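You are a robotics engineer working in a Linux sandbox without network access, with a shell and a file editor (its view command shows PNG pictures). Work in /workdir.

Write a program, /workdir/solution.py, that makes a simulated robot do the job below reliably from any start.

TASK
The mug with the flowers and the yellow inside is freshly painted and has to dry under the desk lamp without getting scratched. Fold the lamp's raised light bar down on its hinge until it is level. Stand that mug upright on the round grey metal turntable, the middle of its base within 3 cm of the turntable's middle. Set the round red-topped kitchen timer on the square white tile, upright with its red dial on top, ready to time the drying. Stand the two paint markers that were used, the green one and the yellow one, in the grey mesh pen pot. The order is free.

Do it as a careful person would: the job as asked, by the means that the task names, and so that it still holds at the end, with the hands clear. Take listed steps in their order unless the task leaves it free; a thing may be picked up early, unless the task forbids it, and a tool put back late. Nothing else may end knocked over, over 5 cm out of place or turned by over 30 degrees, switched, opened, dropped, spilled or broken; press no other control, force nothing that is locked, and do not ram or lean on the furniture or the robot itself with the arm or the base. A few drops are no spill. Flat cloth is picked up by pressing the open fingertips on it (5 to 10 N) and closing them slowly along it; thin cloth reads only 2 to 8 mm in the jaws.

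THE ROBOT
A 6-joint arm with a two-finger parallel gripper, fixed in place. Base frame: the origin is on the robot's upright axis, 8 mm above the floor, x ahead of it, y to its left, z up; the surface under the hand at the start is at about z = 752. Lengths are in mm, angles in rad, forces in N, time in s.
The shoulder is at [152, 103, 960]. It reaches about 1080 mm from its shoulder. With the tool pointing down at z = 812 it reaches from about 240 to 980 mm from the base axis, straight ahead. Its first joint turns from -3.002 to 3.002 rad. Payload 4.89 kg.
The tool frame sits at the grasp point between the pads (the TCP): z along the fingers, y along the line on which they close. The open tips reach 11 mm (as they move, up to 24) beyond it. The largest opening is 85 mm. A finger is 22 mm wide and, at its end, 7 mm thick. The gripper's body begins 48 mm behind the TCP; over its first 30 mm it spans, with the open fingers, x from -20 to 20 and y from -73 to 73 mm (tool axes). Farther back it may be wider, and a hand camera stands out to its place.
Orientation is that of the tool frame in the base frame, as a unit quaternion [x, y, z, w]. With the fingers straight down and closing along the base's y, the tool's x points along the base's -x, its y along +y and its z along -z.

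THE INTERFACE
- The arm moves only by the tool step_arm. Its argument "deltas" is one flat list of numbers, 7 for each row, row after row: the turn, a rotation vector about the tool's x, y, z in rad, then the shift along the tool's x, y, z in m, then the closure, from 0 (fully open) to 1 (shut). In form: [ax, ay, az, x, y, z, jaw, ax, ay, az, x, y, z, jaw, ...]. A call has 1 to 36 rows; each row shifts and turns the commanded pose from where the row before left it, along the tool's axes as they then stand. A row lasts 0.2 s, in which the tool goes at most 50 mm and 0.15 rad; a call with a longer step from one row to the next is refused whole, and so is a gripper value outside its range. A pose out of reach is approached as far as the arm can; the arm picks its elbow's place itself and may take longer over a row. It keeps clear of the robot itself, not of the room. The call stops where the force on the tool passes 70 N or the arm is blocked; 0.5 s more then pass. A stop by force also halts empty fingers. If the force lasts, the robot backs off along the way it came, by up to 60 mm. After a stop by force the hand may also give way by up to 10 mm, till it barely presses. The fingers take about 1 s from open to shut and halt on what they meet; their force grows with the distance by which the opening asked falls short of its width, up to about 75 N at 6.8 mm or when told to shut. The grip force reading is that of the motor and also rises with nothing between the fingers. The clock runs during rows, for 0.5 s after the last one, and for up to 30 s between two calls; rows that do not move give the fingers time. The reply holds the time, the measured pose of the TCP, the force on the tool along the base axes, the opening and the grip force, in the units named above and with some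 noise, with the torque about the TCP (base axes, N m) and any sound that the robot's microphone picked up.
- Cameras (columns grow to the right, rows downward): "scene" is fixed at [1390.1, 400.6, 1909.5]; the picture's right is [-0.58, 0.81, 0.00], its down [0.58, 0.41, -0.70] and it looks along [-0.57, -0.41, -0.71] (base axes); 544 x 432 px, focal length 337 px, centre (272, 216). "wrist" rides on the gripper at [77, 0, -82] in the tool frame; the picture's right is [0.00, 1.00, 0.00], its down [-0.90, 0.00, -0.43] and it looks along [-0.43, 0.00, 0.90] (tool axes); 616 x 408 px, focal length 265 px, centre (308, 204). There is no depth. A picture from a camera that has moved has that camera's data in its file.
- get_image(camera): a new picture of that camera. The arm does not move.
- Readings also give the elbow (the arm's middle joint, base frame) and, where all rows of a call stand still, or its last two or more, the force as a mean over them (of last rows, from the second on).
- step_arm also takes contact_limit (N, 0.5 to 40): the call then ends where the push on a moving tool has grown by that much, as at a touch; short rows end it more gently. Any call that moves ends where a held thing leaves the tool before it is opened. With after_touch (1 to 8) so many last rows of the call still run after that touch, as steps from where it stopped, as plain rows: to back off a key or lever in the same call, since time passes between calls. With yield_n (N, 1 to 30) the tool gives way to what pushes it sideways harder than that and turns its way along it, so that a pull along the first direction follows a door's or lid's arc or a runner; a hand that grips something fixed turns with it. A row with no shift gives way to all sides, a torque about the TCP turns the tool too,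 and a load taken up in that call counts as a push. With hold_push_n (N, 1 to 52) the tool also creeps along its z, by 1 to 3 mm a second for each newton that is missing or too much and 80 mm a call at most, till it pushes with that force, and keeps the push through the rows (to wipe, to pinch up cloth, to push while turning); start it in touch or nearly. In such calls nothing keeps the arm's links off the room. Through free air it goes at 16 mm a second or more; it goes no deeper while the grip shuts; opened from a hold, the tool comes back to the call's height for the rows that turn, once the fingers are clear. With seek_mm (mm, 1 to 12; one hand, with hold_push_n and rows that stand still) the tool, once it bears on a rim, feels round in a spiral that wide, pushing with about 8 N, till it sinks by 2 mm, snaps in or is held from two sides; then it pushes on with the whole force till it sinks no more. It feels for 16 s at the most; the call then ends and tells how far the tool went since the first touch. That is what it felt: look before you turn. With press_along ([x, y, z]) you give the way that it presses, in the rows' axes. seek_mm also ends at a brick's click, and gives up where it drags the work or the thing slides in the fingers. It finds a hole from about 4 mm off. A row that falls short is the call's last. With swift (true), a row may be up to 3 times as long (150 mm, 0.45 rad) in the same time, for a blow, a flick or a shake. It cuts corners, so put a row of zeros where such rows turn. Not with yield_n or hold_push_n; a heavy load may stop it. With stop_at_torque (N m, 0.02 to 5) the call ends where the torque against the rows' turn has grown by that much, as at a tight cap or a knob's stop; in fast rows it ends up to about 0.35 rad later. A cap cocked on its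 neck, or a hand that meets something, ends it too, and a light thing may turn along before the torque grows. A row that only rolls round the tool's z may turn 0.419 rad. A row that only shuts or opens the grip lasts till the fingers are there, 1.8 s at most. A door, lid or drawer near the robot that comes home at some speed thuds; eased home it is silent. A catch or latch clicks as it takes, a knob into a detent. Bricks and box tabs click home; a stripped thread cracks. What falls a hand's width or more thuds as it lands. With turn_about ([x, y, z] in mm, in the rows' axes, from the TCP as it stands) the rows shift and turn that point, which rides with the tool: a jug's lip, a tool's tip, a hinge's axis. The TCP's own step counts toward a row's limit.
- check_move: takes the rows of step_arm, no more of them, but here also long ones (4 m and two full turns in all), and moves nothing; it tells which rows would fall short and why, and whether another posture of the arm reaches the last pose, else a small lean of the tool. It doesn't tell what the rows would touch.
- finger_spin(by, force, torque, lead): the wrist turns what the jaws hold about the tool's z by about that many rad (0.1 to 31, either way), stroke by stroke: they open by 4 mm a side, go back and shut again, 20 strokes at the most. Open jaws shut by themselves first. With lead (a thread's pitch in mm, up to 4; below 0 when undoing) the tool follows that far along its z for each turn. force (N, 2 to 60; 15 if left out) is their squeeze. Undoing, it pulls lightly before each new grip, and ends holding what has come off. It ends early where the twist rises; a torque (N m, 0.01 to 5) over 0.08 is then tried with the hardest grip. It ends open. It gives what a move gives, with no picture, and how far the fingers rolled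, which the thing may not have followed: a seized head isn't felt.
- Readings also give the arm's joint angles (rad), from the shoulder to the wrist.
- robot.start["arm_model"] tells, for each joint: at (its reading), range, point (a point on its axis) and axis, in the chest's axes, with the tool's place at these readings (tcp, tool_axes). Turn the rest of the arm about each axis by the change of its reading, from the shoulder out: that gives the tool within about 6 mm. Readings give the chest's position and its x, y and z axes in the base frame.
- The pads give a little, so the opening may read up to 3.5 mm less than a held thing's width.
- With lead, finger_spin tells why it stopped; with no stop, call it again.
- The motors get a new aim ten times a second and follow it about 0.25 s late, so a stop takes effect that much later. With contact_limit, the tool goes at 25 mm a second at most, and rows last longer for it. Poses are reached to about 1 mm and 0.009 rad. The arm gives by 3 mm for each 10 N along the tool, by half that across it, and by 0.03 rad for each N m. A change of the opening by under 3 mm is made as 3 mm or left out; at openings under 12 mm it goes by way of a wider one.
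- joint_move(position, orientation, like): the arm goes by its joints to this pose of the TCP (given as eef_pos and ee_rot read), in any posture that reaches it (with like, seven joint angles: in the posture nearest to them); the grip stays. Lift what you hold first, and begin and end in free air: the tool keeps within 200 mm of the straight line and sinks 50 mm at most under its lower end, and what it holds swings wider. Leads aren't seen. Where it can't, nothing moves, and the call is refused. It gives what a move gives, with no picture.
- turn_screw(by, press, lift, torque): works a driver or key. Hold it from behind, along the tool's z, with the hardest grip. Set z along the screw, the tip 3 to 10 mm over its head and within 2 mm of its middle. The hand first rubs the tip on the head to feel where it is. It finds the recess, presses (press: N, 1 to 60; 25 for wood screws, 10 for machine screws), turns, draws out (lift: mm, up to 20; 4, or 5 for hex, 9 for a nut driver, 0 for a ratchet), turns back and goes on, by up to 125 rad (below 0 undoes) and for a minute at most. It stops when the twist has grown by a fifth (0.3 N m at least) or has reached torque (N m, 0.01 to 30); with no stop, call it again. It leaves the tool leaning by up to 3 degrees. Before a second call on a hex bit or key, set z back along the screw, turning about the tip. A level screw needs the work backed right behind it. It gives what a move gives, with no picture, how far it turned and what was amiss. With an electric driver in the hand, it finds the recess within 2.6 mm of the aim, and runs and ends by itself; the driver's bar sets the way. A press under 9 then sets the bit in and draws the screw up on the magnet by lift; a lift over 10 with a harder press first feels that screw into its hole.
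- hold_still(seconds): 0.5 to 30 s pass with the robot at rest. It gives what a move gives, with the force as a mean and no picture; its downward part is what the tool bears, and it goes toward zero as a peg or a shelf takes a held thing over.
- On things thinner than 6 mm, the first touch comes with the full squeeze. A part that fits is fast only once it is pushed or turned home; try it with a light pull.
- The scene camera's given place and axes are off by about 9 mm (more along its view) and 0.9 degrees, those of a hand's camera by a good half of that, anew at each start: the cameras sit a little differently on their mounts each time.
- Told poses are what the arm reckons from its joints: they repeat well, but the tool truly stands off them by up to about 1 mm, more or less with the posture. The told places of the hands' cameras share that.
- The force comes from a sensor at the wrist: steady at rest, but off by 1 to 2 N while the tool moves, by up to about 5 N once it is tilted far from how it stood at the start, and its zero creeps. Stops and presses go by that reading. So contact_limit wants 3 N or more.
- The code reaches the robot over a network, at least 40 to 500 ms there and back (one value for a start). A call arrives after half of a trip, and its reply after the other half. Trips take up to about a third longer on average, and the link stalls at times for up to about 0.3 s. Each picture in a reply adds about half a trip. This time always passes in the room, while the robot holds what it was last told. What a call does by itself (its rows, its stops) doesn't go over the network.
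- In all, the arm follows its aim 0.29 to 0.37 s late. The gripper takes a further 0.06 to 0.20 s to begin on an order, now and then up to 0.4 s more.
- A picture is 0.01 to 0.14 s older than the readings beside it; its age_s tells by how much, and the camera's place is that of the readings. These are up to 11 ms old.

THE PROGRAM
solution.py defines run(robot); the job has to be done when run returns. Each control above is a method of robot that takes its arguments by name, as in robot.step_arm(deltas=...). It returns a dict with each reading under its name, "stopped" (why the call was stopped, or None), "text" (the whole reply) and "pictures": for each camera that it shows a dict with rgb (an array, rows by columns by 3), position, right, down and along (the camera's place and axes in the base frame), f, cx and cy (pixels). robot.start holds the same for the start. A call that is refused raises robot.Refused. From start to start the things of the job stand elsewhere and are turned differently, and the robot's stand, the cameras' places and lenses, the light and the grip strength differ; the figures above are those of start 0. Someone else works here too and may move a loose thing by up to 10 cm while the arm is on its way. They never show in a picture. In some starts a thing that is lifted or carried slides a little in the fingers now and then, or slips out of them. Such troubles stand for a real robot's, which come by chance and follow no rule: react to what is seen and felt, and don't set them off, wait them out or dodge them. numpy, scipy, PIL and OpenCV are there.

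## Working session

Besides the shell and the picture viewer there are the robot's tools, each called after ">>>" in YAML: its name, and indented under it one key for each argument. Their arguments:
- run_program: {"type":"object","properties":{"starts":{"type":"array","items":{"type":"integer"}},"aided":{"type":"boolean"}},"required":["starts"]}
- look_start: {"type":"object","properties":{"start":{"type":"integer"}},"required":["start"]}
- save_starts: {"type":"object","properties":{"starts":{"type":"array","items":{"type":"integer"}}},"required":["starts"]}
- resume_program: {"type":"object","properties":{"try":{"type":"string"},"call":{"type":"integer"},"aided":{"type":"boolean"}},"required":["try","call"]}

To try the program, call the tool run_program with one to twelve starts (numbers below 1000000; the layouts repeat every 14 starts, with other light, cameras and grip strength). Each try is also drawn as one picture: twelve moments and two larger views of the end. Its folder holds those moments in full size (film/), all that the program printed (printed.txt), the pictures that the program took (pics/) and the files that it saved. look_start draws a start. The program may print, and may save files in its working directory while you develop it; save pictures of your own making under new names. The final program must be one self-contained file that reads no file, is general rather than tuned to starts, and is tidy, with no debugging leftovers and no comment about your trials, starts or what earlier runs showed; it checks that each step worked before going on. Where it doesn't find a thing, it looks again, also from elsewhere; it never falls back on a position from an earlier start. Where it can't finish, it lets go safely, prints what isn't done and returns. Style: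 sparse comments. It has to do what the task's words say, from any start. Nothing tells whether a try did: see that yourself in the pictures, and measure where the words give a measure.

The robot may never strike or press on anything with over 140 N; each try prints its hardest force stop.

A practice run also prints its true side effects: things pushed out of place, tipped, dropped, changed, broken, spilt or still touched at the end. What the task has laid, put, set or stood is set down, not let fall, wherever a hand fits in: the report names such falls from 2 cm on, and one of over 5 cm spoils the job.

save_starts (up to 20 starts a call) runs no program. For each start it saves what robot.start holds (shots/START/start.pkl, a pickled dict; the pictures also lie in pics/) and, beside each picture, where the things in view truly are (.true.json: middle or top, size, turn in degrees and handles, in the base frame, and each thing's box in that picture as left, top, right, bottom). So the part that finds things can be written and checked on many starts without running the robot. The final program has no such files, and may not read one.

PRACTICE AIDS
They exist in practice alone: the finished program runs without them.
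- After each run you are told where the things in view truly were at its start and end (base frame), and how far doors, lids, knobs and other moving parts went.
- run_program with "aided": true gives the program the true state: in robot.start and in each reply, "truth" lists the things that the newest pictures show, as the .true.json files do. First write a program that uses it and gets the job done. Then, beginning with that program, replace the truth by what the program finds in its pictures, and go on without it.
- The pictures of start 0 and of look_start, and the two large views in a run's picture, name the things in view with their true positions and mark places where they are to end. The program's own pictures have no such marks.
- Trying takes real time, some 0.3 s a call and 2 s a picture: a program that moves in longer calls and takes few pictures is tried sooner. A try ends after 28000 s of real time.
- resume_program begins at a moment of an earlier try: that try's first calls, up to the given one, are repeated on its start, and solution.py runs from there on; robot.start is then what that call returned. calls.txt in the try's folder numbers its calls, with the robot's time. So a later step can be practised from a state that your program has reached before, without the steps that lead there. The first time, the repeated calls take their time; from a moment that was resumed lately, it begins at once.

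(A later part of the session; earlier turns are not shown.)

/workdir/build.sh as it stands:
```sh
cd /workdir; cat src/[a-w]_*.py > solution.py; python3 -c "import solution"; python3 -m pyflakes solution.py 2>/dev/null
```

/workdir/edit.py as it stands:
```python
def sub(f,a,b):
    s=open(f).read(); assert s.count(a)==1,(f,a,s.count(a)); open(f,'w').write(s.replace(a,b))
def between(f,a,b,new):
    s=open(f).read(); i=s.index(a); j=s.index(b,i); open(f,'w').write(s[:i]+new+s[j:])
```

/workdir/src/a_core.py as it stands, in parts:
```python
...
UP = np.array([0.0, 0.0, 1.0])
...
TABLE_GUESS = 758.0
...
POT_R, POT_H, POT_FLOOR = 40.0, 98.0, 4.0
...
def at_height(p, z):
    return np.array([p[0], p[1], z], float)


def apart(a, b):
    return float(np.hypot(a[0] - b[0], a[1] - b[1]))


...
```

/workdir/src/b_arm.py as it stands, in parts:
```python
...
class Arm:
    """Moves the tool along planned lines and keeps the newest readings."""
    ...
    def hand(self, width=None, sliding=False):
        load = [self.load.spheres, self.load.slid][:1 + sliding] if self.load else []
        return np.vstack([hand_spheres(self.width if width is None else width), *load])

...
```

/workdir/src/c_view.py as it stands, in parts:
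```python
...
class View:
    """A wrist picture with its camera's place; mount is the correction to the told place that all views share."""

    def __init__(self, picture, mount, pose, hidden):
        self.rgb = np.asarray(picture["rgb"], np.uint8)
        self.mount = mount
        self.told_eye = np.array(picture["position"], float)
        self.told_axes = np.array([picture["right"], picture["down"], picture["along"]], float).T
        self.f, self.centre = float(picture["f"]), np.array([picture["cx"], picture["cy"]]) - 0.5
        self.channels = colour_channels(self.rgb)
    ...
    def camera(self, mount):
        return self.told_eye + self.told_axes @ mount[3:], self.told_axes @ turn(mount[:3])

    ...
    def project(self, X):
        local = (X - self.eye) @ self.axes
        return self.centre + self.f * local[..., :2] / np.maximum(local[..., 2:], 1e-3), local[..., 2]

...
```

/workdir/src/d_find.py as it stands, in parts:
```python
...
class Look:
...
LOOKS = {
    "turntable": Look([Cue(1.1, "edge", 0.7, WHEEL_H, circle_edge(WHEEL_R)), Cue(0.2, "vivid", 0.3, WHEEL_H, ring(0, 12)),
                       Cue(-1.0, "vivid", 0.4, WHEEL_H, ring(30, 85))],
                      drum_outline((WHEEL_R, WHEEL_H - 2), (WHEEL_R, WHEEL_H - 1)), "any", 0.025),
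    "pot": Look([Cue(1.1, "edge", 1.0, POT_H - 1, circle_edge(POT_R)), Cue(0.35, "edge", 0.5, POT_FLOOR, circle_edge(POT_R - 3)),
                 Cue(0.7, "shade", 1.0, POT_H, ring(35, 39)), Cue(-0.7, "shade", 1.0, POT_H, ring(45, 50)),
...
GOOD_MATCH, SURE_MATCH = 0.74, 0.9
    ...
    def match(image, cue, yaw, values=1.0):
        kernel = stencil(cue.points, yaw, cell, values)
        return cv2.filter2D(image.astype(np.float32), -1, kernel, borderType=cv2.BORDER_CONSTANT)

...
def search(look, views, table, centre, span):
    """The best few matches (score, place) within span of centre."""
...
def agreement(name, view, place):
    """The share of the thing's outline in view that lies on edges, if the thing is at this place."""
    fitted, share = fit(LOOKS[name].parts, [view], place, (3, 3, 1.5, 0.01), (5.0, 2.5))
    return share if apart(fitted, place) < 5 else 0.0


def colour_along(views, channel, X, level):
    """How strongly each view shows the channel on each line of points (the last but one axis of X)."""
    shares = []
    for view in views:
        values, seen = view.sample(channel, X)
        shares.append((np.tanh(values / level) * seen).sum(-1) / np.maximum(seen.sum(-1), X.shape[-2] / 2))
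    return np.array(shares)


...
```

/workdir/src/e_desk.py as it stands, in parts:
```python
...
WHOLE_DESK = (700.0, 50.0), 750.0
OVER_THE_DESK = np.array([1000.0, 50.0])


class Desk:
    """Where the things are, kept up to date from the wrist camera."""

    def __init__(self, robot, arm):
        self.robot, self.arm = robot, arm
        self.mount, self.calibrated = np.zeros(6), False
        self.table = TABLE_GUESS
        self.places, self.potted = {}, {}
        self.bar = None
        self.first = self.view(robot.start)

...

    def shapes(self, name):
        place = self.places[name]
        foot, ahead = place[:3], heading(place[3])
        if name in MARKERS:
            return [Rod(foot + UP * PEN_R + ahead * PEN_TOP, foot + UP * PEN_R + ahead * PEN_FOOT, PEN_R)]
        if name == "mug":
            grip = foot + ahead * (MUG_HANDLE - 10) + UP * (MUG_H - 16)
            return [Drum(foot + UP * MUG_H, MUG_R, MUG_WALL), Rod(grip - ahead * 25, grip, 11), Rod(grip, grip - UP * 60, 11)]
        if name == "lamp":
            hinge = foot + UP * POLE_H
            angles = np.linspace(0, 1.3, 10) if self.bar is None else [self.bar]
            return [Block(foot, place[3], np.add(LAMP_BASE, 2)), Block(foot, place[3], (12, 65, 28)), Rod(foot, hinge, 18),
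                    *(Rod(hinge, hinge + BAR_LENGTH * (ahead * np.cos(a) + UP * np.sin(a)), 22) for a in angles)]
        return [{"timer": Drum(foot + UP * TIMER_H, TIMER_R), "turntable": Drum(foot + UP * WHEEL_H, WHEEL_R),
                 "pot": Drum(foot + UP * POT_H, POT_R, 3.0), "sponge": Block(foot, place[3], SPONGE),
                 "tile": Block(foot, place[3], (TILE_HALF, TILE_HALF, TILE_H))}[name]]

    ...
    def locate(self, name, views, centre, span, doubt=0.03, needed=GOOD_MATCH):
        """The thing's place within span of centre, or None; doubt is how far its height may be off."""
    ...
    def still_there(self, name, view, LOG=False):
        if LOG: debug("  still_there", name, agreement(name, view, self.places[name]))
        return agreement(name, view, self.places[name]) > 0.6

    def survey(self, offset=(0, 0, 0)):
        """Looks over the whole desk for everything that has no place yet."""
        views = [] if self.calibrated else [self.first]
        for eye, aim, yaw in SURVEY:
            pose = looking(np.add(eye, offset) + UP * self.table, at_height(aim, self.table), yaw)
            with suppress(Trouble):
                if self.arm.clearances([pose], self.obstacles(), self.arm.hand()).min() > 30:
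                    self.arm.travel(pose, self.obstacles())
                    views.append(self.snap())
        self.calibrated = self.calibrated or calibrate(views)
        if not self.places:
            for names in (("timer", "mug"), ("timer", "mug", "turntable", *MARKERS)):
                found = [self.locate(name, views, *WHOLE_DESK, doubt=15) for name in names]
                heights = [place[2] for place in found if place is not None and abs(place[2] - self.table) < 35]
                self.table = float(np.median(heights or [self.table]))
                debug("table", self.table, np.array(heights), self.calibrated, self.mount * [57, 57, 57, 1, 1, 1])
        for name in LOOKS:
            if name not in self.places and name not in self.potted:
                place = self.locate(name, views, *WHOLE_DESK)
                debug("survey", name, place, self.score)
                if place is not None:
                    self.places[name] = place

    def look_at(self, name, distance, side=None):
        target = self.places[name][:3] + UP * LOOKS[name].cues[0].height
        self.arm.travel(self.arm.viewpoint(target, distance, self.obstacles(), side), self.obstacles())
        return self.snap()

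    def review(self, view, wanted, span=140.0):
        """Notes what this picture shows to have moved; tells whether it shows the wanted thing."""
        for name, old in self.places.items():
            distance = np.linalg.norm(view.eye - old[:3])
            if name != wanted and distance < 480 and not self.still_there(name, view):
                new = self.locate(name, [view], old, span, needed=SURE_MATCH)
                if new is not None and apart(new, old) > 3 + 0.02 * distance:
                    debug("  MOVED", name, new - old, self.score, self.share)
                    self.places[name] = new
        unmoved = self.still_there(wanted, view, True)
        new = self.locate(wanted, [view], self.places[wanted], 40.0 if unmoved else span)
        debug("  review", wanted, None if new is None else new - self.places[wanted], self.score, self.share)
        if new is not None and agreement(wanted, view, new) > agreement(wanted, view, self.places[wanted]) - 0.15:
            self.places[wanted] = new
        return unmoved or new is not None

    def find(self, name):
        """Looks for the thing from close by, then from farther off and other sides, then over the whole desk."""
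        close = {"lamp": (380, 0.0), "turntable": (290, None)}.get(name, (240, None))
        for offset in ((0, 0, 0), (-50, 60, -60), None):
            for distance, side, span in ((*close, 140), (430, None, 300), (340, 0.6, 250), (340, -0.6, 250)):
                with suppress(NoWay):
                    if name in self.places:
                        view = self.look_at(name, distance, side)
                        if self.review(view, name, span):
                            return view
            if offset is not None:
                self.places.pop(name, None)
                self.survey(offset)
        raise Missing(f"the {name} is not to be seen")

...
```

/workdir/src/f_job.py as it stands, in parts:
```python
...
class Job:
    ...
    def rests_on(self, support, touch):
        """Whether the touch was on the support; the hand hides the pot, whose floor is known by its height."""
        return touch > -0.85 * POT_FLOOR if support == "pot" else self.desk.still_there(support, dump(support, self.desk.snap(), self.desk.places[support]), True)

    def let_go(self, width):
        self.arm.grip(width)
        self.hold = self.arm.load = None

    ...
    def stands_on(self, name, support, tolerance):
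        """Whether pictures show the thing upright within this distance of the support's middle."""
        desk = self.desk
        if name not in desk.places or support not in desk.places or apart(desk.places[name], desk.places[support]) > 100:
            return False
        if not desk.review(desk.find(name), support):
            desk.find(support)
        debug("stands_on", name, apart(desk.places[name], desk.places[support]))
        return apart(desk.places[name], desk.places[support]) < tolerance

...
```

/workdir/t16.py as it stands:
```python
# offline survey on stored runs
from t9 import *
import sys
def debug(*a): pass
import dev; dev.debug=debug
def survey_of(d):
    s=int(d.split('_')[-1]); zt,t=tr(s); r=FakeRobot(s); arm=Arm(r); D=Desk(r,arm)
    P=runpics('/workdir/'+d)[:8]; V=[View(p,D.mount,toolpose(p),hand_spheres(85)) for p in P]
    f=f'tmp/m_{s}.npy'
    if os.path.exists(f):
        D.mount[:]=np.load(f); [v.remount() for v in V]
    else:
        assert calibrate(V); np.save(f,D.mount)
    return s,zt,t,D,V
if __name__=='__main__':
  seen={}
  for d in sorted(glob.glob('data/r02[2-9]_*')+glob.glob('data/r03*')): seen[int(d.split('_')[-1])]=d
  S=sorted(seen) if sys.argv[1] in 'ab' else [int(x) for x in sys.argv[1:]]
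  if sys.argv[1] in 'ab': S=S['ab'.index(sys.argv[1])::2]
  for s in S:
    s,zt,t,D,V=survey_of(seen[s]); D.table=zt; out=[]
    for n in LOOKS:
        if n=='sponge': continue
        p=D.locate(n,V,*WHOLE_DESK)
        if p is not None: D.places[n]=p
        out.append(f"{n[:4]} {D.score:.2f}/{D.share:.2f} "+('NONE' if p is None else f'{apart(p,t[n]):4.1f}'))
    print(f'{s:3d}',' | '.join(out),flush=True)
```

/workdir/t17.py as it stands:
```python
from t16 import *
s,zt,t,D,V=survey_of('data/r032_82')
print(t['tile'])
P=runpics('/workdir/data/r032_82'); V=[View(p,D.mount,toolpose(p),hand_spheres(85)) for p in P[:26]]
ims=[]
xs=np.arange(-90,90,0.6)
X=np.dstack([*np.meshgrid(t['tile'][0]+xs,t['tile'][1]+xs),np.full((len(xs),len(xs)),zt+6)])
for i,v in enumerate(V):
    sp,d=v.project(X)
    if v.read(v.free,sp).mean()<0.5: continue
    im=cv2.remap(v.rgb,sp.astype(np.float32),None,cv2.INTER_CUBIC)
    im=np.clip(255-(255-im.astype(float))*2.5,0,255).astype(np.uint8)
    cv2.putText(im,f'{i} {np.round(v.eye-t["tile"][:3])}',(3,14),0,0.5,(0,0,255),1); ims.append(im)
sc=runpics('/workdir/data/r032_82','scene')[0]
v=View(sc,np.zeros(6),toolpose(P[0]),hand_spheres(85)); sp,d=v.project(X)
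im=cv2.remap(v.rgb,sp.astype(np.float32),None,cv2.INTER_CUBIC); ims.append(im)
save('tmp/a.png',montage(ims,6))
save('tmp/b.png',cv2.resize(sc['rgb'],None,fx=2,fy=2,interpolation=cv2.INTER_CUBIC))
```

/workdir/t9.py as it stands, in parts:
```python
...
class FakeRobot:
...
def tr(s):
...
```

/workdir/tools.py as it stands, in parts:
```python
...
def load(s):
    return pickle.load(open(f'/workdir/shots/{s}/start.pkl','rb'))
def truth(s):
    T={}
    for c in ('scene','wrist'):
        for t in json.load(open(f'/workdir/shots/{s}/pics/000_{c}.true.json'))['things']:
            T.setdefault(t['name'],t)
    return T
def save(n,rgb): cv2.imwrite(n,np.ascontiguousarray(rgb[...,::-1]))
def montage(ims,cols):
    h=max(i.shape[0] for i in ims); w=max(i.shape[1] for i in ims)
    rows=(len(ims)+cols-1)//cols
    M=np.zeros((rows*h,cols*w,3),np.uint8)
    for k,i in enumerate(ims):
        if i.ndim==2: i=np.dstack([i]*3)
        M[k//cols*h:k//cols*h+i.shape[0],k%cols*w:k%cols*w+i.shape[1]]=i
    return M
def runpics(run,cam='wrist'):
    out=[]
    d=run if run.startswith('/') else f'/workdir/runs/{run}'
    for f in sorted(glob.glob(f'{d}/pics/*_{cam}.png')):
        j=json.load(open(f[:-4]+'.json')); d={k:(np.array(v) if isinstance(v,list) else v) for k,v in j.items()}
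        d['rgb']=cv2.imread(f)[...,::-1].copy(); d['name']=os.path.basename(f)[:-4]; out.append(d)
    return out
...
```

```bash
cd /workdir && rm -rf src_bak2 && cp -r src src_bak2 && cat > tmp/e1.py <<'E'
import sys; sys.path.insert(0,'/workdir')
from edit import *
f='src/c_view.py'
sub(f,'"""A wrist picture with its camera\'s place; mount is the correction to the told place that all views share."""',
 '"""A picture with its camera\'s place; mount is the correction to the told place that a camera\'s views share."""')
f='src/d_find.py'
sub(f,'''def colour_along(views''','''def align(view, places):
    """Finds how the fixed camera truly stands, from things whose places are known; tells whether it could."""
    points, spots = [], []
    for name, place in places.items():
        top = UP * LOOKS[name].cues[0].height
        score, seen = max(search(LOOKS[name], [view], place[2], place, 70), key=lambda match: match[0], default=(0, None))
        if score > GOOD_MATCH:
            points.append(place[:3] + top)
            spots.append(view.project(seen[:3] + top)[0])
    if len(points) < 4:
        return False

    def misses(mount):
        view.eye, view.axes = view.camera(mount)
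        return view.project(np.array(points))[0] - spots

    spread = np.array([0.015] * 3 + [10.0] * 3)
    view.mount[:] = least_squares(lambda m: np.r_[misses(m).ravel(), 0.5 * m / spread], np.zeros(6), loss="soft_l1",
                                  f_scale=0.5, x_scale=spread).x
    return (np.abs(misses(view.mount)).max(1) < 1.5).sum() >= 4


def colour_along(views''')
f='src/e_desk.py'
sub(f,'''OVER_THE_DESK = np.array([1000.0, 50.0])
''','''OVER_THE_DESK = np.array([1000.0, 50.0])
PALE = ("tile", "turntable")
''')
sub(f,'"""Where the things are, kept up to date from the wrist camera."""','"""Where the things are, kept up to date from the cameras."""')
between(f,'        self.mount, self.calibrated = np.zeros(6), False','    def shapes(','''        self.mounts = {"wrist": np.zeros(6), "scene": np.zeros(6)}
        self.calibrated = self.aligned = False
        self.table = TABLE_GUESS
        self.places, self.potted = {}, {}
        self.bar = None
        self.first = self.view(robot.start, "wrist")

    def view(self, reply, camera):
        return View(reply["pictures"][camera], self.mounts[camera], self.arm.pose, self.arm.hand())

    def snap(self, camera="wrist"):
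        return self.view(self.robot.get_image(camera=camera), camera)

    def second_look(self, name):
        """The fixed camera's picture, if any, for a pale thing that the wrist camera may show burnt out."""
        return [self.snap("scene")] if name in PALE and self.aligned else []

''')
sub(f,'self.calibrated, self.mount * [57','self.calibrated, self.mounts["wrist"] * [57')
between(f,'''        for name in LOOKS:
            if name not in self.places and''','    def look_at(','''        for name in LOOKS:
            self.discover(name, views)
        self.aligned = self.aligned or align(self.view(self.robot.start, "scene"), self.places)
        debug("aligned", self.aligned, self.mounts["scene"] * [57, 57, 57, 1, 1, 1])
        for name in PALE:
            if name not in self.places:
                self.discover(name, self.second_look(name))

    def discover(self, name, views):
        if name not in self.places and name not in self.potted:
            place = self.locate(name, views, *WHOLE_DESK)
            debug("survey", name, place, self.score)
            if place is not None:
                self.places[name] = place

''')
between(f,'''        unmoved = self.still_there(wanted, view, True)''','    def find(self','''        return self.track(wanted, view, span) or any(self.track(wanted, other, span) for other in self.second_look(wanted))

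    def track(self, name, view, span):
        unmoved = self.still_there(name, view, True)
        new = self.locate(name, [view], self.places[name], 40.0 if unmoved else span)
        debug("  review", name, None if new is None else new - self.places[name], self.score, self.share)
        if new is not None and agreement(name, view, new) > agreement(name, view, self.places[name]) - 0.15:
            self.places[name] = new
        return unmoved or new is not None

''')
f='src/f_job.py'
between(f,'''        return touch > -0.85 * POT_FLOOR if support''','    def let_go(','''        desk = self.desk
        if support == "pot":
            return touch > -0.85 * POT_FLOOR
        return desk.still_there(support, desk.snap(), True) or any(desk.still_there(support, view, True) for view in desk.second_look(support))

''')
E
python3 tmp/e1.py && bash build.sh && sed -i 's/D\.mount\b/D.mounts["wrist"]/g' t16.py t17.py && cat > t18.py <<'E'
from t9 import *
import sys
import dev; dev.debug=lambda *a: None
for s in range(int(sys.argv[1]),int(sys.argv[2])):
    zt,t=tr(s); r=FakeRobot(s); arm=Arm(r); D=Desk(r,arm); D.table=zt
    T=truth(s); sp=[v for k,v in T.items() if 'sponge' in k]
    P={k:v for k,v in t.items() if k not in PALE}
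    if sp: P['sponge']=np.r_[at_height(sp[0].get('centre',sp[0].get('top')),zt),0]
    D.places=dict(t)
    ok=align(D.view(r.start,'scene'),P)
    v=D.view(r.start,'scene')
    out=[str(ok)]
    for n in PALE:
        D.share=0
        p=D.locate(n,[v],*WHOLE_DESK)
        out.append(f"{n[:4]} {D.score:.2f}/{D.share:.2f} "+('NONE' if p is None else f'{apart(p,t[n]):4.1f}')+f' agr {agreement(n,v,t[n]):.2f}')
    print(f'{s:3d}',' | '.join(out),flush=True)
E
export OMP_NUM_THREADS=1; (timeout 560 python3 t18.py 0 70 > tmp/o1.txt &  timeout 560 python3 t18.py 70 140 > tmp/o2.txt; wait); cat tmp/o1.txt tmp/o2.txt | awk '{ if ($2!="True" || $6=="NONE" || $6>4.5 || $12=="NONE" || $12>4.5) print }'; cat tmp/o1.txt tmp/o2.txt | wc -l
```

```text
  0 tim0.91/0.2 mug0.92/0.1 pot0.85/0.4 lam0.96/0.9 | tile 1.09/1.00  1.3 agr 1.00 | turn 1.01/0.98  1.6 agr 0.98
  1 tim0.95/0.3 mug1.04/0.2 pot1.07/0.3 lam0.96/0.4 | tile 1.08/1.00  2.4 agr 1.00 | turn 0.95/0.92  2.7 agr 0.96
  2 tim0.92/0.4 mug0.96/0.1 pot1.08/0.3 lam1.01/0.1 | tile 0.89/0.96  1.6 agr 0.98 | turn 0.75/0.90  1.9 agr 0.88
  3 tim0.99/0.5 mug0.97/0.3 pot0.84/0.3 lam1.00/0.5 | tile 1.09/1.00  1.2 agr 1.00 | turn 1.01/1.00  1.4 agr 1.00
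  4 tim0.87/0.4 mug1.02/0.1 pot1.11/0.1 lam0.95/0.5 | tile 1.02/1.00  1.8 agr 1.00 | turn 0.95/0.94  2.8 agr 0.94
  5 tim0.97/1.1 mug0.96/0.2 pot1.07/0.2 lam0.77/1.2 | tile 1.10/1.00  2.7 agr 1.00 | turn 0.94/0.96  1.8 agr 0.96
  6 tim0.88/0.1 mug0.93/0.1 pot1.08/0.2 lam1.02/0.1 | tile 0.99/1.00  3.3 agr 1.00 | turn 1.00/1.00  3.0 agr 1.00
  7 tim0.90/0.2 mug0.97/0.2 pot0.91/0.3 lam0.96/0.3 | tile 1.05/1.00  1.1 agr 1.00 | turn 1.03/0.96  1.0 agr 0.96
  8 tim0.87/0.5 mug0.98/0.1 pot0.84/0.1 lam0.97/0.3 | tile 0.83/0.92  2.8 agr 0.92 | turn 0.97/0.98  2.0 agr 0.98
  9 tim0.89/0.4 mug0.88/0.2 pot1.07/0.3 lam0.99/0.3 | tile 1.03/1.00  1.4 agr 1.00 | turn 0.88/1.00  1.2 agr 1.00
 10 tim0.84/0.2 mug1.02/0.1 pot0.77/0.0 lam0.92/0.2 | tile 0.94/1.00  3.2 agr 1.00 | turn 0.89/0.92  1.0 agr 0.90
 11 tim0.95/0.5 mug0.99/0.1 pot1.10/0.1 lam0.96/0.3 | tile 1.00/1.00  1.1 agr 0.98 | turn 0.94/0.90  2.3 agr 0.90
 12 tim0.94/0.2 mug0.99/0.1 pot0.94/0.4 lam0.94/0.5 | tile 1.06/1.00  0.4 agr 1.00 | turn 0.96/0.96  4.5 agr 0.98
 13 tim0.95/0.2 mug1.01/0.4 pot0.92/7.4 lam1.05/0.5 | tile 1.09/1.00  2.0 agr 1.00 | turn 1.02/1.00  1.5 agr 0.98
 14 tim0.93/0.4 mug1.01/0.1 pot0.87/1.0 lam0.97/0.5 | tile 1.06/1.00  3.2 agr 1.00 | turn 0.97/0.88  2.4 agr 0.88
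 15 tim1.00/0.3 mug0.95/0.3 pot1.12/0.4 lam1.01/0.2 | tile 1.04/0.98  2.4 agr 0.98 | turn 1.03/1.00  2.1 agr 0.92
 16 tim0.84/0.3 mug0.85/0.2 pot1.02/0.3 lam0.99/0.4 | tile 0.99/1.00  1.0 agr 1.00 | turn 0.86/1.00  0.8 agr 1.00
 17 tim1.03/0.3 mug0.97/0.6 pot0.83/1.2 lam1.02/0.6 | tile 1.10/1.00  0.9 agr 1.00 | turn 0.71/0.00 NONE agr 0.92
 18 tim0.92/0.2 mug1.01/0.1 pot1.06/0.1 lam1.02/0.2 | tile 1.10/1.00  0.9 agr 1.00 | turn 0.94/0.98  1.5 agr 0.98
 19 tim0.95/0.1 mug0.97/0.1 pot1.04/0.2 lam0.83/0.3 | tile 1.04/1.00  2.5 agr 1.00 | turn 1.05/0.98  1.2 agr 0.98
 20 tim0.81/0.1 mug1.01/0.1 pot0.94/0.5 lam0.97/0.3 | tile 1.05/1.00  2.4 agr 1.00 | turn 1.06/1.00  1.3 agr 1.00
 21 tim1.05/0.2 mug0.98/0.1 pot1.14/0.2 | tile 1.05/1.00  2.2 agr 1.00 | turn 0.94/1.00  2.8 agr 1.00
 22 tim0.95/0.0 mug1.01/0.2 pot0.93/0.5 lam1.02/0.2 | tile 0.95/0.92  0.5 agr 0.94 | turn 0.95/0.83  3.5 agr 0.83
 23 tim0.97/0.5 mug0.96/0.2 pot1.05/0.5 lam0.99/0.4 | tile 1.03/1.00  1.0 agr 1.00 | turn 1.01/1.00  2.1 agr 0.98
 24 tim0.94/0.1 mug0.92/0.1 pot0.93/0.1 lam0.98/0.1 | tile 0.90/1.00  3.8 agr 1.00 | turn 0.95/0.96  0.9 agr 0.96
 25 tim1.03/0.7 mug0.98/0.2 pot0.94/0.5 lam0.93/0.3 | tile 0.90/0.88  2.8 agr 0.88 | turn 0.99/0.90  0.6 agr 0.88
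 26 tim0.72/0.4 mug1.03/0.1 pot1.10/0.1 lam0.88/0.4 | tile 1.01/1.00  1.8 agr 1.00 | turn 1.00/0.98  0.7 agr 0.98
 27 tim0.85/0.6 mug0.98/0.1 pot0.82/0.2 lam0.99/0.5 | tile 1.05/1.00  4.0 agr 1.00 | turn 0.99/0.85  0.8 agr 0.85
 28 tim0.84/0.2 mug1.05/0.2 pot0.93/0.3 lam0.94/0.4 | tile 1.05/1.00  2.7 agr 1.00 | turn 1.00/0.96  1.4 agr 0.96
 29 tim1.02/0.6 mug1.02/0.2 pot1.12/0.1 lam0.96/0.5 | tile 1.14/1.00  0.8 agr 1.00 | turn 1.01/0.98  2.6 agr 0.96
 30 tim0.85/0.3 mug1.04/0.0 pot0.99/0.0 lam1.00/0.3 | tile 1.02/1.00  1.5 agr 1.00 | turn 0.94/0.98  2.7 agr 0.98
 31 tim0.96/0.2 mug0.99/0.5 pot1.12/13.4 lam1.01/0.8 | tile 0.94/1.00  3.1 agr 1.00 | turn 0.72/0.00 NONE agr 0.98
 32 tim0.90/0.2 mug0.96/0.1 pot1.06/0.3 lam0.96/0.1 | tile 1.03/1.00  1.9 agr 1.00 | turn 1.04/1.00  1.3 agr 1.00
 33 tim0.92/0.6 mug0.97/0.0 pot1.00/0.0 lam0.93/0.7 | tile 0.60/0.00 NONE agr 0.94 | turn 0.97/0.98  2.3 agr 0.98
 34 tim0.91/0.1 mug0.93/0.1 pot1.05/0.2 lam1.03/0.4 | tile 0.88/1.00  0.1 agr 1.00 | turn 1.01/0.94  2.5 agr 0.94
 35 tim1.01/1.1 mug0.96/0.3 pot1.10/0.3 lam0.95/0.4 | tile 0.94/1.00  2.8 agr 1.00 | turn 0.98/0.96  2.7 agr 0.96
 36 tim0.93/0.3 mug0.90/0.1 pot0.82/0.5 lam1.01/0.2 | tile 0.82/1.00  3.5 agr 1.00 | turn 1.00/1.00  3.2 agr 1.00
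 37 tim0.99/0.6 mug1.03/0.2 pot0.90/0.2 lam1.03/0.5 | tile 1.06/1.00  0.5 agr 1.00 | turn 0.95/0.85  1.0 agr 0.79
 38 tim0.92/0.2 mug0.97/0.2 pot0.89/0.4 lam1.03/0.4 | tile 0.91/1.00  1.6 agr 1.00 | turn 0.92/0.79  2.0 agr 0.79
 39 tim1.02/0.2 mug0.94/0.2 pot1.10/0.5 | tile 1.09/1.00  1.1 agr 1.00 | turn 0.91/0.88  1.5 agr 0.92
 40 tim0.99/1.7 mug1.03/0.0 pot1.13/0.1 lam0.95/0.8 | tile 1.09/1.00  0.7 agr 1.00 | turn 0.98/0.98  1.9 agr 0.94
 41 tim1.00/0.1 mug1.02/0.1 pot1.10/0.2 | tile 0.99/1.00  2.9 agr 1.00 | turn 0.89/0.94  4.0 agr 0.94
 42 tim0.89/0.3 mug0.96/0.2 pot0.81/12.0 lam1.01/0.6 | tile 0.96/0.96  4.9 agr 0.94 | turn 0.97/1.00  0.7 agr 1.00
 43 tim0.91/0.4 mug0.97/0.1 pot1.04/0.3 lam1.03/0.5 | tile 1.05/1.00  1.1 agr 1.00 | turn 0.87/0.94  2.0 agr 0.96
 44 tim0.95/0.2 mug0.90/0.2 pot1.11/0.3 lam1.05/0.4 | tile 0.93/1.00  1.3 agr 1.00 | turn 0.98/0.98  0.6 agr 0.98
 45 tim0.99/0.3 mug1.04/0.2 pot0.97/0.2 lam1.01/0.4 | tile 1.07/1.00  2.8 agr 1.00 | turn 1.05/1.00  3.9 agr 1.00
 46 tim0.83/0.3 mug1.03/0.1 pot1.11/0.2 lam1.00/0.8 | tile 0.98/1.00  1.9 agr 1.00 | turn 0.97/1.00  2.6 agr 1.00
 47 tim0.91/0.3 mug0.96/0.1 pot0.94/0.1 lam0.99/0.4 | tile 0.87/0.94  3.4 agr 0.92 | turn 0.85/0.90  0.5 agr 0.90
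 48 tim0.84/0.2 mug0.99/0.1 pot0.97/0.2 lam0.97/0.6 | tile 1.07/1.00  2.9 agr 1.00 | turn 0.97/0.92  2.7 agr 0.90
 49 tim1.00/0.7 mug1.00/0.5 pot1.11/0.4 lam0.94/0.6 | tile 1.10/1.00  0.9 agr 1.00 | turn 0.96/0.92  3.6 agr 0.92
 50 tim0.94/0.2 mug1.00/0.2 pot0.76/0.3 lam0.96/0.2 | tile 0.60/0.00 NONE agr 0.23 | turn 0.75/0.69  2.0 agr 0.67
 51 tim0.98/0.6 mug0.97/0.2 pot0.90/0.4 lam1.00/0.6 | tile 0.76/1.00  1.2 agr 1.00 | turn 0.73/0.00 NONE agr 0.98
 52 tim0.99/0.2 mug0.89/0.2 pot1.08/0.2 lam1.03/0.1 | tile 0.93/1.00  2.3 agr 1.00 | turn 1.01/0.94  0.6 agr 0.94
 53 tim0.85/0.2 mug1.02/0.1 pot1.07/0.1 lam0.97/0.3 | tile 1.05/1.00  1.7 agr 1.00 | turn 1.03/0.98  1.8 agr 0.98
 54 tim0.90/0.2 mug0.93/0.1 pot0.93/0.3 lam1.00/0.1 | tile 1.01/1.00  1.5 agr 1.00 | turn 1.04/0.96  3.3 agr 0.96
 55 tim0.94/0.2 mug0.89/0.1 pot0.91/0.2 lam1.06/0.4 | tile 0.87/1.00  2.6 agr 1.00 | turn 1.02/0.98  1.8 agr 0.98
 56 tim0.85/0.1 mug0.99/0.0 pot0.90/0.2 lam0.93/0.2 | tile 0.88/0.96  3.1 agr 0.94 | turn 0.92/0.88  1.7 agr 0.90
 57 tim1.01/0.1 mug0.92/0.3 pot1.04/0.4 lam0.97/0.1 | tile 1.04/0.98  3.1 agr 0.98 | turn 1.00/0.96  1.9 agr 0.96
 58 tim0.96/0.8 mug0.98/0.1 pot1.06/0.3 lam1.01/0.4 | tile 0.97/0.96  1.0 agr 1.00 | turn 0.93/1.00  2.1 agr 1.00
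 59 tim0.92/1.0 mug1.05/0.1 pot1.03/0.1 lam1.00/0.2 | tile 0.65/0.00 NONE agr 0.25 | turn 0.97/0.98  1.9 agr 0.98
 60 tim0.99/0.5 mug0.90/0.1 pot1.10/0.2 lam1.01/0.3 | tile 1.06/1.00  1.5 agr 1.00 | turn 1.02/0.98  2.0 agr 0.98
 61 tim0.78/0.2 mug0.95/0.2 pot0.92/0.2 lam0.96/0.7 | tile 0.55/0.00 NONE agr 0.85 | turn 0.92/0.98  0.5 agr 0.98
 62 tim0.86/0.6 mug0.99/0.4 pot1.12/0.3 lam0.95/0.6 | tile 0.95/0.90  1.4 agr 0.94 | turn 0.94/0.94  4.6 agr 0.96
 63 tim0.88/0.7 mug0.97/0.2 pot0.91/12.5 lam0.98/0.3 | tile 0.97/0.98  4.2 agr 0.98 | turn 0.92/0.92  3.2 agr 0.96
 64 tim0.85/0.1 mug1.03/0.2 pot0.91/1.0 lam1.01/0.7 | tile 0.94/0.77  2.1 agr 0.77 | turn 0.88/0.85  1.5 agr 0.85
 65 tim0.93/0.2 mug0.94/0.2 pot1.13/0.2 lam1.02/0.3 | tile 0.92/1.00  0.1 agr 1.00 | turn 1.05/0.98  1.9 agr 0.98
 66 tim1.03/0.7 mug0.90/0.2 pot1.06/0.1 lam0.94/0.3 | tile 0.99/0.96  2.2 agr 0.96 | turn 1.00/0.94  0.9 agr 0.94
 67 tim0.99/1.0 mug0.99/0.3 pot1.03/0.6 lam0.93/0.4 | tile 0.88/0.69  1.1 agr 0.69 | turn 0.94/0.88  1.6 agr 0.92
 68 tim1.05/1.1 mug0.94/0.6 pot1.09/0.3 lam0.83/1.1 | tile 0.98/1.00  3.3 agr 1.00 | turn 0.86/0.88  1.9 agr 0.90
 69 tim0.97/0.4 mug1.00/0.2 pot1.03/0.2 lam0.99/0.4 | tile 1.07/1.00  1.1 agr 1.00 | turn 1.06/0.96  3.9 agr 0.94
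 70 tim0.84/1.0 mug1.02/0.1 pot0.92/0.3 lam0.95/0.3 | tile 0.85/0.98  3.4 agr 0.96 | turn 0.98/0.85  1.4 agr 0.85
 71 tim0.97/0.3 mug0.97/0.1 pot1.09/0.2 lam1.03/0.2 | tile 0.89/0.77  2.4 agr 0.81 | turn 1.01/1.00  2.8 agr 1.00
 72 tim0.87/0.3 mug0.97/0.1 pot1.03/0.2 lam0.98/0.5 | tile 0.95/0.98  1.5 agr 0.98 | turn 1.01/1.00  1.6 agr 1.00
 73 tim1.03/0.4 mug0.95/0.2 pot0.89/0.2 lam1.01/0.1 | tile 1.02/1.00  0.9 agr 1.00 | turn 0.85/0.90  1.8 agr 0.90
 74 tim0.89/1.5 mug0.99/0.2 pot1.09/1.7 lam0.89/0.8 | tile 1.12/1.00  1.5 agr 1.00 | turn 0.98/0.92  2.3 agr 0.98
 75 tim0.73/0.3 mug1.03/0.1 pot1.00/0.2 lam0.95/0.3 | tile 0.91/1.00  2.2 agr 0.98 | turn 0.93/0.92  1.3 agr 0.94
 76 tim0.95/1.1 mug0.90/0.3 pot1.03/0.0 lam0.92/0.4 | tile 0.95/0.90  1.7 agr 0.88 | turn 0.97/0.98  0.8 agr 0.98
 77 tim0.98/0.5 mug0.94/0.2 pot1.07/0.1 lam1.03/0.2 | tile 1.03/1.00  1.6 agr 1.00 | turn 1.03/0.96  2.3 agr 0.98
 78 tim0.82/0.2 mug1.01/0.0 pot0.89/0.4 lam0.96/0.2 | tile 1.08/1.00  1.2 agr 1.00 | turn 0.98/1.00  1.8 agr 1.00
 79 tim0.95/0.4 mug0.97/0.2 pot0.93/0.3 lam1.01/0.6 | tile 0.70/0.00 NONE agr 0.75 | turn 1.00/1.00  0.7 agr 1.00
 80 tim0.93/0.2 mug0.86/0.1 pot0.92/0.3 lam0.98/0.5 | tile 0.94/1.00  2.3 agr 1.00 | turn 0.75/0.98  2.5 agr 1.00
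 81 tim0.96/0.1 mug0.93/0.1 pot1.10/0.1 lam1.03/0.1 | tile 1.01/1.00  2.1 agr 1.00 | turn 1.03/0.98  2.8 agr 0.98
 82 tim0.97/0.5 mug0.99/0.0 pot1.12/0.4 lam0.95/1.1 | tile 1.06/1.00  1.6 agr 1.00 | turn 0.88/0.96  1.0 agr 0.96
 83 tim0.95/0.2 mug0.89/0.1 pot0.77/0.3 lam1.05/0.3 | tile 0.86/1.00  2.6 agr 1.00 | turn 1.01/0.96  2.5 agr 0.96
 84 tim0.82/0.3 mug1.02/0.1 pot0.68/0.2 lam0.97/0.3 | tile 0.95/1.00  2.4 agr 1.00 | turn 0.92/0.92  2.3 agr 0.92
 85 tim0.96/0.1 mug0.93/0.1 pot1.02/0.4 lam0.99/0.6 | tile 0.93/1.00  3.6 agr 1.00 | turn 1.01/1.00  1.3 agr 1.00
 86 tim0.85/0.3 mug0.92/0.1 pot1.03/0.1 lam1.00/0.3 | tile 0.57/0.00 NONE agr 0.81 | turn 0.72/0.00 NONE agr 0.77
 87 tim0.93/0.2 mug0.87/0.2 pot0.91/0.4 lam1.04/0.1 | tile 1.02/1.00  4.3 agr 1.00 | turn 1.03/0.98  6.2 agr 0.00
 88 tim0.94/0.2 mug1.00/0.3 pot1.12/0.3 lam0.99/0.2 | tile 1.05/1.00  0.9 agr 1.00 | turn 1.04/0.96  2.7 agr 0.96
 89 tim0.99/0.6 mug0.96/0.4 pot1.11/0.5 lam0.87/2.3 | tile 0.91/0.58  4.1 agr 0.58 | turn 0.92/0.98  0.3 agr 0.98
 90 tim0.89/0.0 mug0.91/0.3 pot0.93/0.3 lam1.00/0.3 | tile 1.09/1.00  1.6 agr 1.00 | turn 0.89/0.96  1.7 agr 0.94
 91 tim1.00/0.1 mug0.88/0.1 pot1.00/0.0 lam1.05/0.2 | tile 0.98/1.00  1.1 agr 1.00 | turn 1.01/0.94  1.0 agr 0.96
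 92 tim0.99/0.2 mug0.93/0.2 pot0.98/0.7 lam1.04/0.2 | tile 1.07/1.00  1.8 agr 1.00 | turn 1.00/0.98  2.7 agr 0.98
 93 tim1.00/0.6 mug0.98/0.1 pot1.13/0.1 lam0.96/0.3 | tile 1.10/1.00  1.0 agr 1.00 | turn 0.98/0.96  2.4 agr 0.94
 94 tim0.90/0.3 mug0.98/0.1 pot0.94/0.2 lam0.98/0.3 | tile 0.91/0.92  1.2 agr 0.92 | turn 0.89/0.88  2.7 agr 0.90
 95 tim0.95/0.4 mug0.92/0.1 pot1.06/0.4 lam1.00/0.5 | tile 0.91/1.00  2.1 agr 1.00 | turn 0.96/1.00  0.6 agr 1.00
 96 tim0.93/0.5 mug0.97/0.1 pot1.07/0.2 lam1.00/0.4 | tile 0.95/1.00  2.2 agr 1.00 | turn 0.83/0.88  1.8 agr 0.88
 97 tim1.03/0.7 mug0.94/0.1 pot1.03/0.3 lam0.93/0.3 | tile 0.98/1.00  1.2 agr 1.00 | turn 1.01/0.98  2.6 agr 0.96
 98 tim0.94/0.6 mug0.97/0.0 pot0.71/0.1 lam0.98/0.3 | tile 0.95/0.98  2.3 agr 0.98 | turn 0.91/1.00  1.7 agr 1.00
 99 tim0.94/0.2 mug0.97/0.1 pot1.04/0.1 lam1.02/0.3 | tile 0.87/0.96  0.9 agr 0.94 | turn 0.75/1.00  1.0 agr 1.00
100 tim0.93/0.2 mug0.88/0.0 pot0.99/0.1 lam1.03/0.2 | tile 1.07/1.00  1.3 agr 1.00 | turn 0.79/1.00  0.7 agr 1.00
101 tim0.96/0.5 mug0.97/0.4 pot0.86/0.3 lam0.99/0.3 | tile 0.83/1.00  2.3 agr 1.00 | turn 0.83/0.96  3.4 agr 0.98
102 tim0.96/0.4 mug1.03/0.1 pot1.16/0.1 lam0.99/0.3 | tile 0.97/1.00  1.8 agr 1.00 | turn 1.05/0.92  2.7 agr 0.92
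103 tim0.91/0.4 mug1.00/0.0 pot0.94/0.2 lam0.96/0.7 | tile 0.85/0.85  2.8 agr 0.85 | turn 0.95/0.90  2.7 agr 0.90
104 tim0.93/0.4 mug0.99/0.7 pot0.85/12.6 lam1.01/0.6 | tile 0.93/1.00  4.0 agr 1.00 | turn 0.91/0.98  0.5 agr 0.98
105 tim0.92/0.1 mug1.00/0.1 pot1.00/0.2 lam1.01/0.1 | tile 1.04/1.00  0.5 agr 1.00 | turn 1.00/1.00  3.0 agr 1.00
106 tim0.93/0.1 mug0.93/0.2 pot0.72/0.7 lam1.01/0.3 | tile 0.98/1.00  2.5 agr 1.00 | turn 1.01/1.00  0.8 agr 1.00
107 tim0.90/0.9 mug1.01/0.0 pot1.07/0.2 lam0.94/0.4 | tile 1.04/1.00  0.6 agr 1.00 | turn 0.93/0.94  1.7 agr 0.92
108 tim1.01/0.2 mug0.92/0.0 pot1.09/0.3 lam1.02/0.1 | tile 1.02/1.00  1.7 agr 1.00 | turn 1.04/0.98  3.0 agr 0.98
109 tim1.02/0.7 mug0.96/0.3 pot0.96/0.3 lam0.95/0.3 | tile 1.10/1.00  2.4 agr 1.00 | turn 0.95/0.92  2.1 agr 0.90
110 tim1.00/0.4 mug0.95/0.1 pot1.01/0.2 lam1.02/0.6 | tile 1.06/1.00  2.0 agr 1.00 | turn 0.84/0.90  2.9 agr 0.90
111 tim1.00/0.6 mug0.95/0.1 pot0.76/0.4 lam0.97/0.4 | tile 0.72/0.00 NONE agr 0.85 | turn 0.60/0.00 NONE agr 0.54
112 tim0.85/0.4 mug1.00/0.1 pot1.05/0.4 lam0.96/0.3 | tile 1.00/1.00  0.5 agr 1.00 | turn 1.03/0.94  2.0 agr 0.85
113 tim0.96/0.2 mug0.98/0.1 pot1.07/0.5 lam1.01/0.0 | tile 0.86/0.77  2.5 agr 0.77 | turn 0.92/0.96  1.6 agr 0.96
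114 tim0.92/0.2 mug0.91/0.1 pot1.06/0.1 lam0.98/0.1 | tile 0.81/0.94  2.1 agr 0.94 | turn 0.88/0.94  1.0 agr 0.94
115 tim1.01/0.3 mug0.94/0.3 pot0.95/0.1 lam1.03/0.8 | tile 1.07/1.00  2.6 agr 1.00 | turn 0.98/1.00  1.9 agr 1.00
116 tim0.95/0.4 mug0.95/0.2 pot1.03/0.2 lam1.00/0.4 | tile 0.95/1.00  2.0 agr 1.00 | turn 0.89/0.98  0.4 agr 0.98
117 tim0.83/0.2 mug1.04/0.1 pot0.94/0.3 lam0.93/0.3 | tile 0.95/0.96  3.5 agr 0.96 | turn 0.93/0.96  1.0 agr 0.94
118 tim0.92/0.6 mug1.01/0.1 pot1.07/0.6 lam1.05/0.2 | tile 0.99/1.00  2.2 agr 1.00 | turn 1.03/0.90  1.7 agr 0.92
119 tim0.91/0.3 mug1.04/0.1 pot0.94/0.5 lam0.98/0.3 | tile 0.90/0.85  2.2 agr 0.88 | turn 1.05/0.90  1.8 agr 0.90
120 tim0.96/0.4 mug1.00/0.2 pot0.85/16.2 lam1.03/0.3 | tile 1.05/1.00  2.8 agr 1.00 | turn 1.05/1.00  5.2 agr 1.00
121 tim1.00/2.9 mug1.02/0.4 pot1.13/0.4 lam0.80/18.7 | tile 0.90/0.56  4.8 agr 0.56 | turn 0.98/0.98  9.3 agr 0.00
122 tim0.79/0.4 mug1.00/0.2 pot0.84/0.9 lam0.97/0.7 | tile 0.91/1.00  1.0 agr 1.00 | turn 0.99/0.98  2.6 agr 0.98
123 tim0.95/0.3 mug0.95/0.0 pot1.07/0.2 lam1.02/0.5 | tile 0.94/1.00  2.4 agr 1.00 | turn 0.99/0.96  0.3 agr 1.00
124 tim0.82/0.1 mug1.03/0.2 pot1.13/0.2 lam0.91/0.4 | tile 1.05/1.00  2.1 agr 1.00 | turn 1.04/0.98  3.3 agr 0.96
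125 tim0.92/0.1 mug0.85/0.1 pot0.79/0.2 lam1.03/0.2 | tile 0.96/1.00  3.4 agr 1.00 | turn 0.95/1.00  2.8 agr 1.00
126 tim0.96/0.1 mug1.00/0.1 pot0.83/12.1 lam1.04/0.9 | tile 1.00/1.00  2.9 agr 1.00 | turn 0.95/0.98  0.7 agr 1.00
127 tim0.95/2.0 mug0.90/0.1 pot1.06/0.4 lam1.12/0.2 | tile 0.98/0.98  3.0 agr 0.98 | turn 1.02/0.98  1.1 agr 0.98
128 tim0.88/0.4 mug1.00/0.1 pot1.02/0.5 lam0.95/0.5 | tile 1.08/1.00  1.5 agr 1.00 | turn 0.98/0.88  0.8 agr 0.85
129 tim0.95/0.5 mug1.02/0.2 pot0.68/0.3 lam0.94/0.9 | tile 1.01/1.00  2.6 agr 1.00 | turn 1.04/0.96  1.5 agr 0.96
130 tim0.88/0.1 mug1.03/0.1 pot1.10/0.1 lam0.96/0.2 | tile 1.09/1.00  0.9 agr 1.00 | turn 0.92/0.88  0.8 agr 0.88
131 tim0.91/0.1 mug0.95/0.2 pot0.85/1.3 lam1.02/0.5 | tile 1.05/0.96  3.1 agr 0.96 | turn 0.83/0.94  1.0 agr 0.92
132 tim0.97/0.2 mug0.94/0.3 pot0.82/0.3 lam1.02/0.6 | tile 0.94/0.94  3.1 agr 0.96 | turn 0.71/0.00 NONE agr 0.85
133 tim1.02/0.2 mug0.97/0.3 pot0.81/0.5 lam1.03/0.3 | tile 1.04/1.00  1.7 agr 1.00 | turn 0.96/1.00  2.1 agr 1.00
134 tim0.99/0.4 mug1.03/0.2 pot0.85/0.3 lam1.02/0.2 | tile 1.02/0.96  3.2 agr 0.94 | turn 1.03/1.00  3.4 agr 0.98
135 tim0.89/0.3 mug0.87/0.1 pot0.96/0.2 lam1.00/0.3 | tile 0.89/0.98  2.4 agr 0.98 | turn 0.96/1.00  1.7 agr 1.00
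136 tim0.99/1.1 mug1.00/0.4 pot1.10/0.2 lam0.96/0.8 | tile 1.11/1.00  0.5 agr 1.00 | turn 1.00/1.00  1.0 agr 1.00
137 tim0.87/0.2 mug0.96/0.0 pot1.07/0.1 lam0.93/0.1 | tile 1.03/1.00  2.6 agr 1.00 | turn 0.99/1.00  1.0 agr 1.00
138 tim0.92/0.2 mug1.02/0.1 pot1.04/0.7 lam0.84/0.4 | tile 0.99/1.00  2.4 agr 1.00 | turn 0.87/0.79  0.8 agr 0.85
139 tim0.87/0.1 mug1.00/0.1 pot0.91/0.2 lam1.00/0.2 | tile 0.98/1.00  1.3 agr 1.00 | turn 1.04/1.00  1.6 agr 1.00
140
```

```bash
cd /workdir && echo 'cd /workdir; cat src/[a-w]_*.py > solution.py; python3 -c "import solution"' > build.sh && bash build.sh; grep -c second_look solution.py; sed -i 's/D\.mount\b/D.mounts["wrist"]/g' t16.py t17.py; cat > t18.py <<'E'
from t9 import *
import sys
import dev; dev.debug=lambda *a: None
for s in range(int(sys.argv[1]),int(sys.argv[2])):
    zt,t=tr(s); r=FakeRobot(s); arm=Arm(r); D=Desk(r,arm); D.table=zt
    T=truth(s); sp=[v for k,v in T.items() if 'sponge' in k]
    P={k:v for k,v in t.items() if k not in PALE}
    if sp: P['sponge']=np.r_[at_height(sp[0].get('centre',sp[0].get('top')),zt),0]
    D.places=dict(t)
    ok=align(D.view(r.start,'scene'),P)
    v=D.view(r.start,'scene')
    out=[str(ok)]
    for n in PALE:
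        D.share=0
        p=D.locate(n,[v],*WHOLE_DESK)
        out.append(f"{n[:4]} {D.score:.2f}/{D.share:.2f} "+('NONE' if p is None else f'{apart(p,t[n]):4.1f}')+f' agr {agreement(n,v,t[n]):.2f}')
    print(f'{s:3d}',' | '.join(out),flush=True)
E
export OMP_NUM_THREADS=1; (timeout 560 python3 t18.py 0 70 > tmp/o1.txt &  timeout 560 python3 t18.py 70 140 > tmp/o2.txt; wait); cat tmp/o1.txt tmp/o2.txt | awk '{ if ($2!="True" || $6=="NONE" || $6>4.5 || $12=="NONE" || $12>4.5) print }' | head -30; cat tmp/o1.txt tmp/o2.txt | wc -l
```

```text
4
 12 True | tile 1.06/1.00  1.0 agr 1.00 | turn 0.95/0.96  5.0 agr 0.98
 17 True | tile 1.10/1.00  0.8 agr 1.00 | turn 0.71/0.00 NONE agr 0.92
 31 True | tile 0.92/1.00  2.2 agr 1.00 | turn 0.71/0.00 NONE agr 0.98
 33 True | tile 0.61/0.00 NONE agr 0.94 | turn 0.98/0.96  2.0 agr 0.96
 50 True | tile 0.61/0.00 NONE agr 0.23 | turn 0.75/0.67  3.2 agr 0.67
 51 True | tile 0.76/1.00  1.5 agr 1.00 | turn 0.73/0.00 NONE agr 0.98
 59 True | tile 0.65/0.00 NONE agr 0.25 | turn 0.97/0.94  3.0 agr 0.98
 61 True | tile 0.55/0.00 NONE agr 0.85 | turn 0.92/0.98  0.6 agr 0.96
 79 True | tile 0.70/0.00 NONE agr 0.75 | turn 1.00/1.00  0.7 agr 1.00
 86 True | tile 0.57/0.00 NONE agr 0.81 | turn 0.72/0.00 NONE agr 0.77
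 87 True | tile 1.01/1.00  3.1 agr 1.00 | turn 1.03/0.98  4.7 agr 0.98
 98 False | tile 0.92/1.00 16.9 agr 0.00 | turn 0.90/1.00 15.6 agr 0.00
111 True | tile 0.73/0.00 NONE agr 0.85 | turn 0.60/0.00 NONE agr 0.54
120 True | tile 1.04/1.00  1.9 agr 1.00 | turn 1.05/1.00  5.8 agr 0.00
121 True | tile 0.90/0.56  4.2 agr 0.56 | turn 0.98/0.98  9.7 agr 0.00
132 True | tile 0.94/0.94  3.0 agr 0.96 | turn 0.71/0.00 NONE agr 0.85
140
```

```bash
cd /workdir && sed -n 60,110p runs/032_start60/log.txt | cut -c1-150; python3 - <<'E'
from tools import *
import glob,pickle
ims=[]
for f in sorted(glob.glob('runs/032_start60/glance*.pkl')):
    g=pickle.load(open(f,'rb'))
    if g[0]=='green marker': ims.append(g[1]['rgb'])
P=runpics('032_start60'); print(len(P),len(ims))
save('tmp/a.png',montage(ims[:6],3))
E
```

```text
stands_on mug 6.1
  still_there pot 1.0
  review pot [-0.46 -0.17  0.   -0.  ] 1.18 0.67
  still_there green marker 1.0
  review green marker [ 0.49 -0.4  -0.    0.  ] 1.1 1.0
  move green marker 0.0 34.0 [454.25 166.9  788.3 ] [-45.24  -0.   -35.52] 31.18
  still_there green marker 0.89
  review green marker [-0.01  0.69  0.   -0.  ] 1.03 0.86
  touch -0.5
  still_there green marker 0.54
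  still_there green marker 1.0
  review green marker [-0.1   0.25  0.   -0.  ] 1.11 1.0
  move green marker 0.0 34.0 [454.22 167.21 788.3 ] [-45.33  -0.   -35.52] 31.18
  still_there green marker 0.86
  review green marker [ 0.06  0.6   0.   -0.  ] 1.03 0.86
  touch -0.2
  gripped green marker 12.8 97.6 225.1
TROUBLE the arm was stopped (stopped in row 6: the held thing left the tool; the commanded pose is now the measured one) 227.0 0.0 [454.1 166.9 817.9]
  still_there pot 0.96
  review pot [ 0.92 -0.14 -0.    0.  ] 1.18 0.81
  still_there green marker 0.0
  review green marker [-3.93 -3.47  0.2  -0.  ] 1.13 0.81
  move green marker 0.0 34.0 [449.94 163.28 788.3 ] [-45.39  -0.   -35.52] 31.18
  still_there green marker 0.0
  review green marker [ 0.27  0.98  0.   -0.  ] 1.06 0.59
  touch -0.5
  still_there green marker 0.49
  still_there green marker 0.76
  review green marker [ 0.01  0.16  0.   -0.  ] 1.12 0.76
  move green marker 0.0 34.0 [449.98 163.48 788.3 ] [-45.43  -0.   -35.52] 31.18
  still_there green marker 0.59
  review green marker [ 0.36  0.4   0.   -0.  ] 1.06 0.59
  touch -0.3
  gripped green marker 12.8 97.7 274.1
TROUBLE the arm was stopped (stopped in row 6: the held thing left the tool; the commanded pose is now the measured one) 278.6 0.0 [508.9 109.8 818.7]
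  MOVED green marker [-29.18  32.43   0.3    0.01] 1.07 0.98
  still_there pot 0.96
  review pot [ 0.27  0.16  0.   -0.  ] 1.18 0.77
  still_there green marker 1.0
  review green marker [-0.1   0.11 -0.   -0.  ] 1.11 1.0
  move green marker 0.0 34.0 [479.47 141.39 788.3 ] [-44.72   0.   -35.52] 31.18
  still_there green marker 0.84
  review green marker [ 0.23  0.64  0.   -0.01] 1.03 0.84
  touch -0.3
  still_there green marker 0.59
  still_there green marker 1.0
  review green marker [-0.18 -0.1  -0.    0.  ] 1.1 1.0
  move green marker 0.0 34.0 [479.27 141.27 788.3 ] [-44.7    0.   -35.52] 31.18
  still_there green marker 0.84
  review green marker [ 1.06  0.15  0.   -0.01] 1.03 0.81
  touch -0.4
79 3
```

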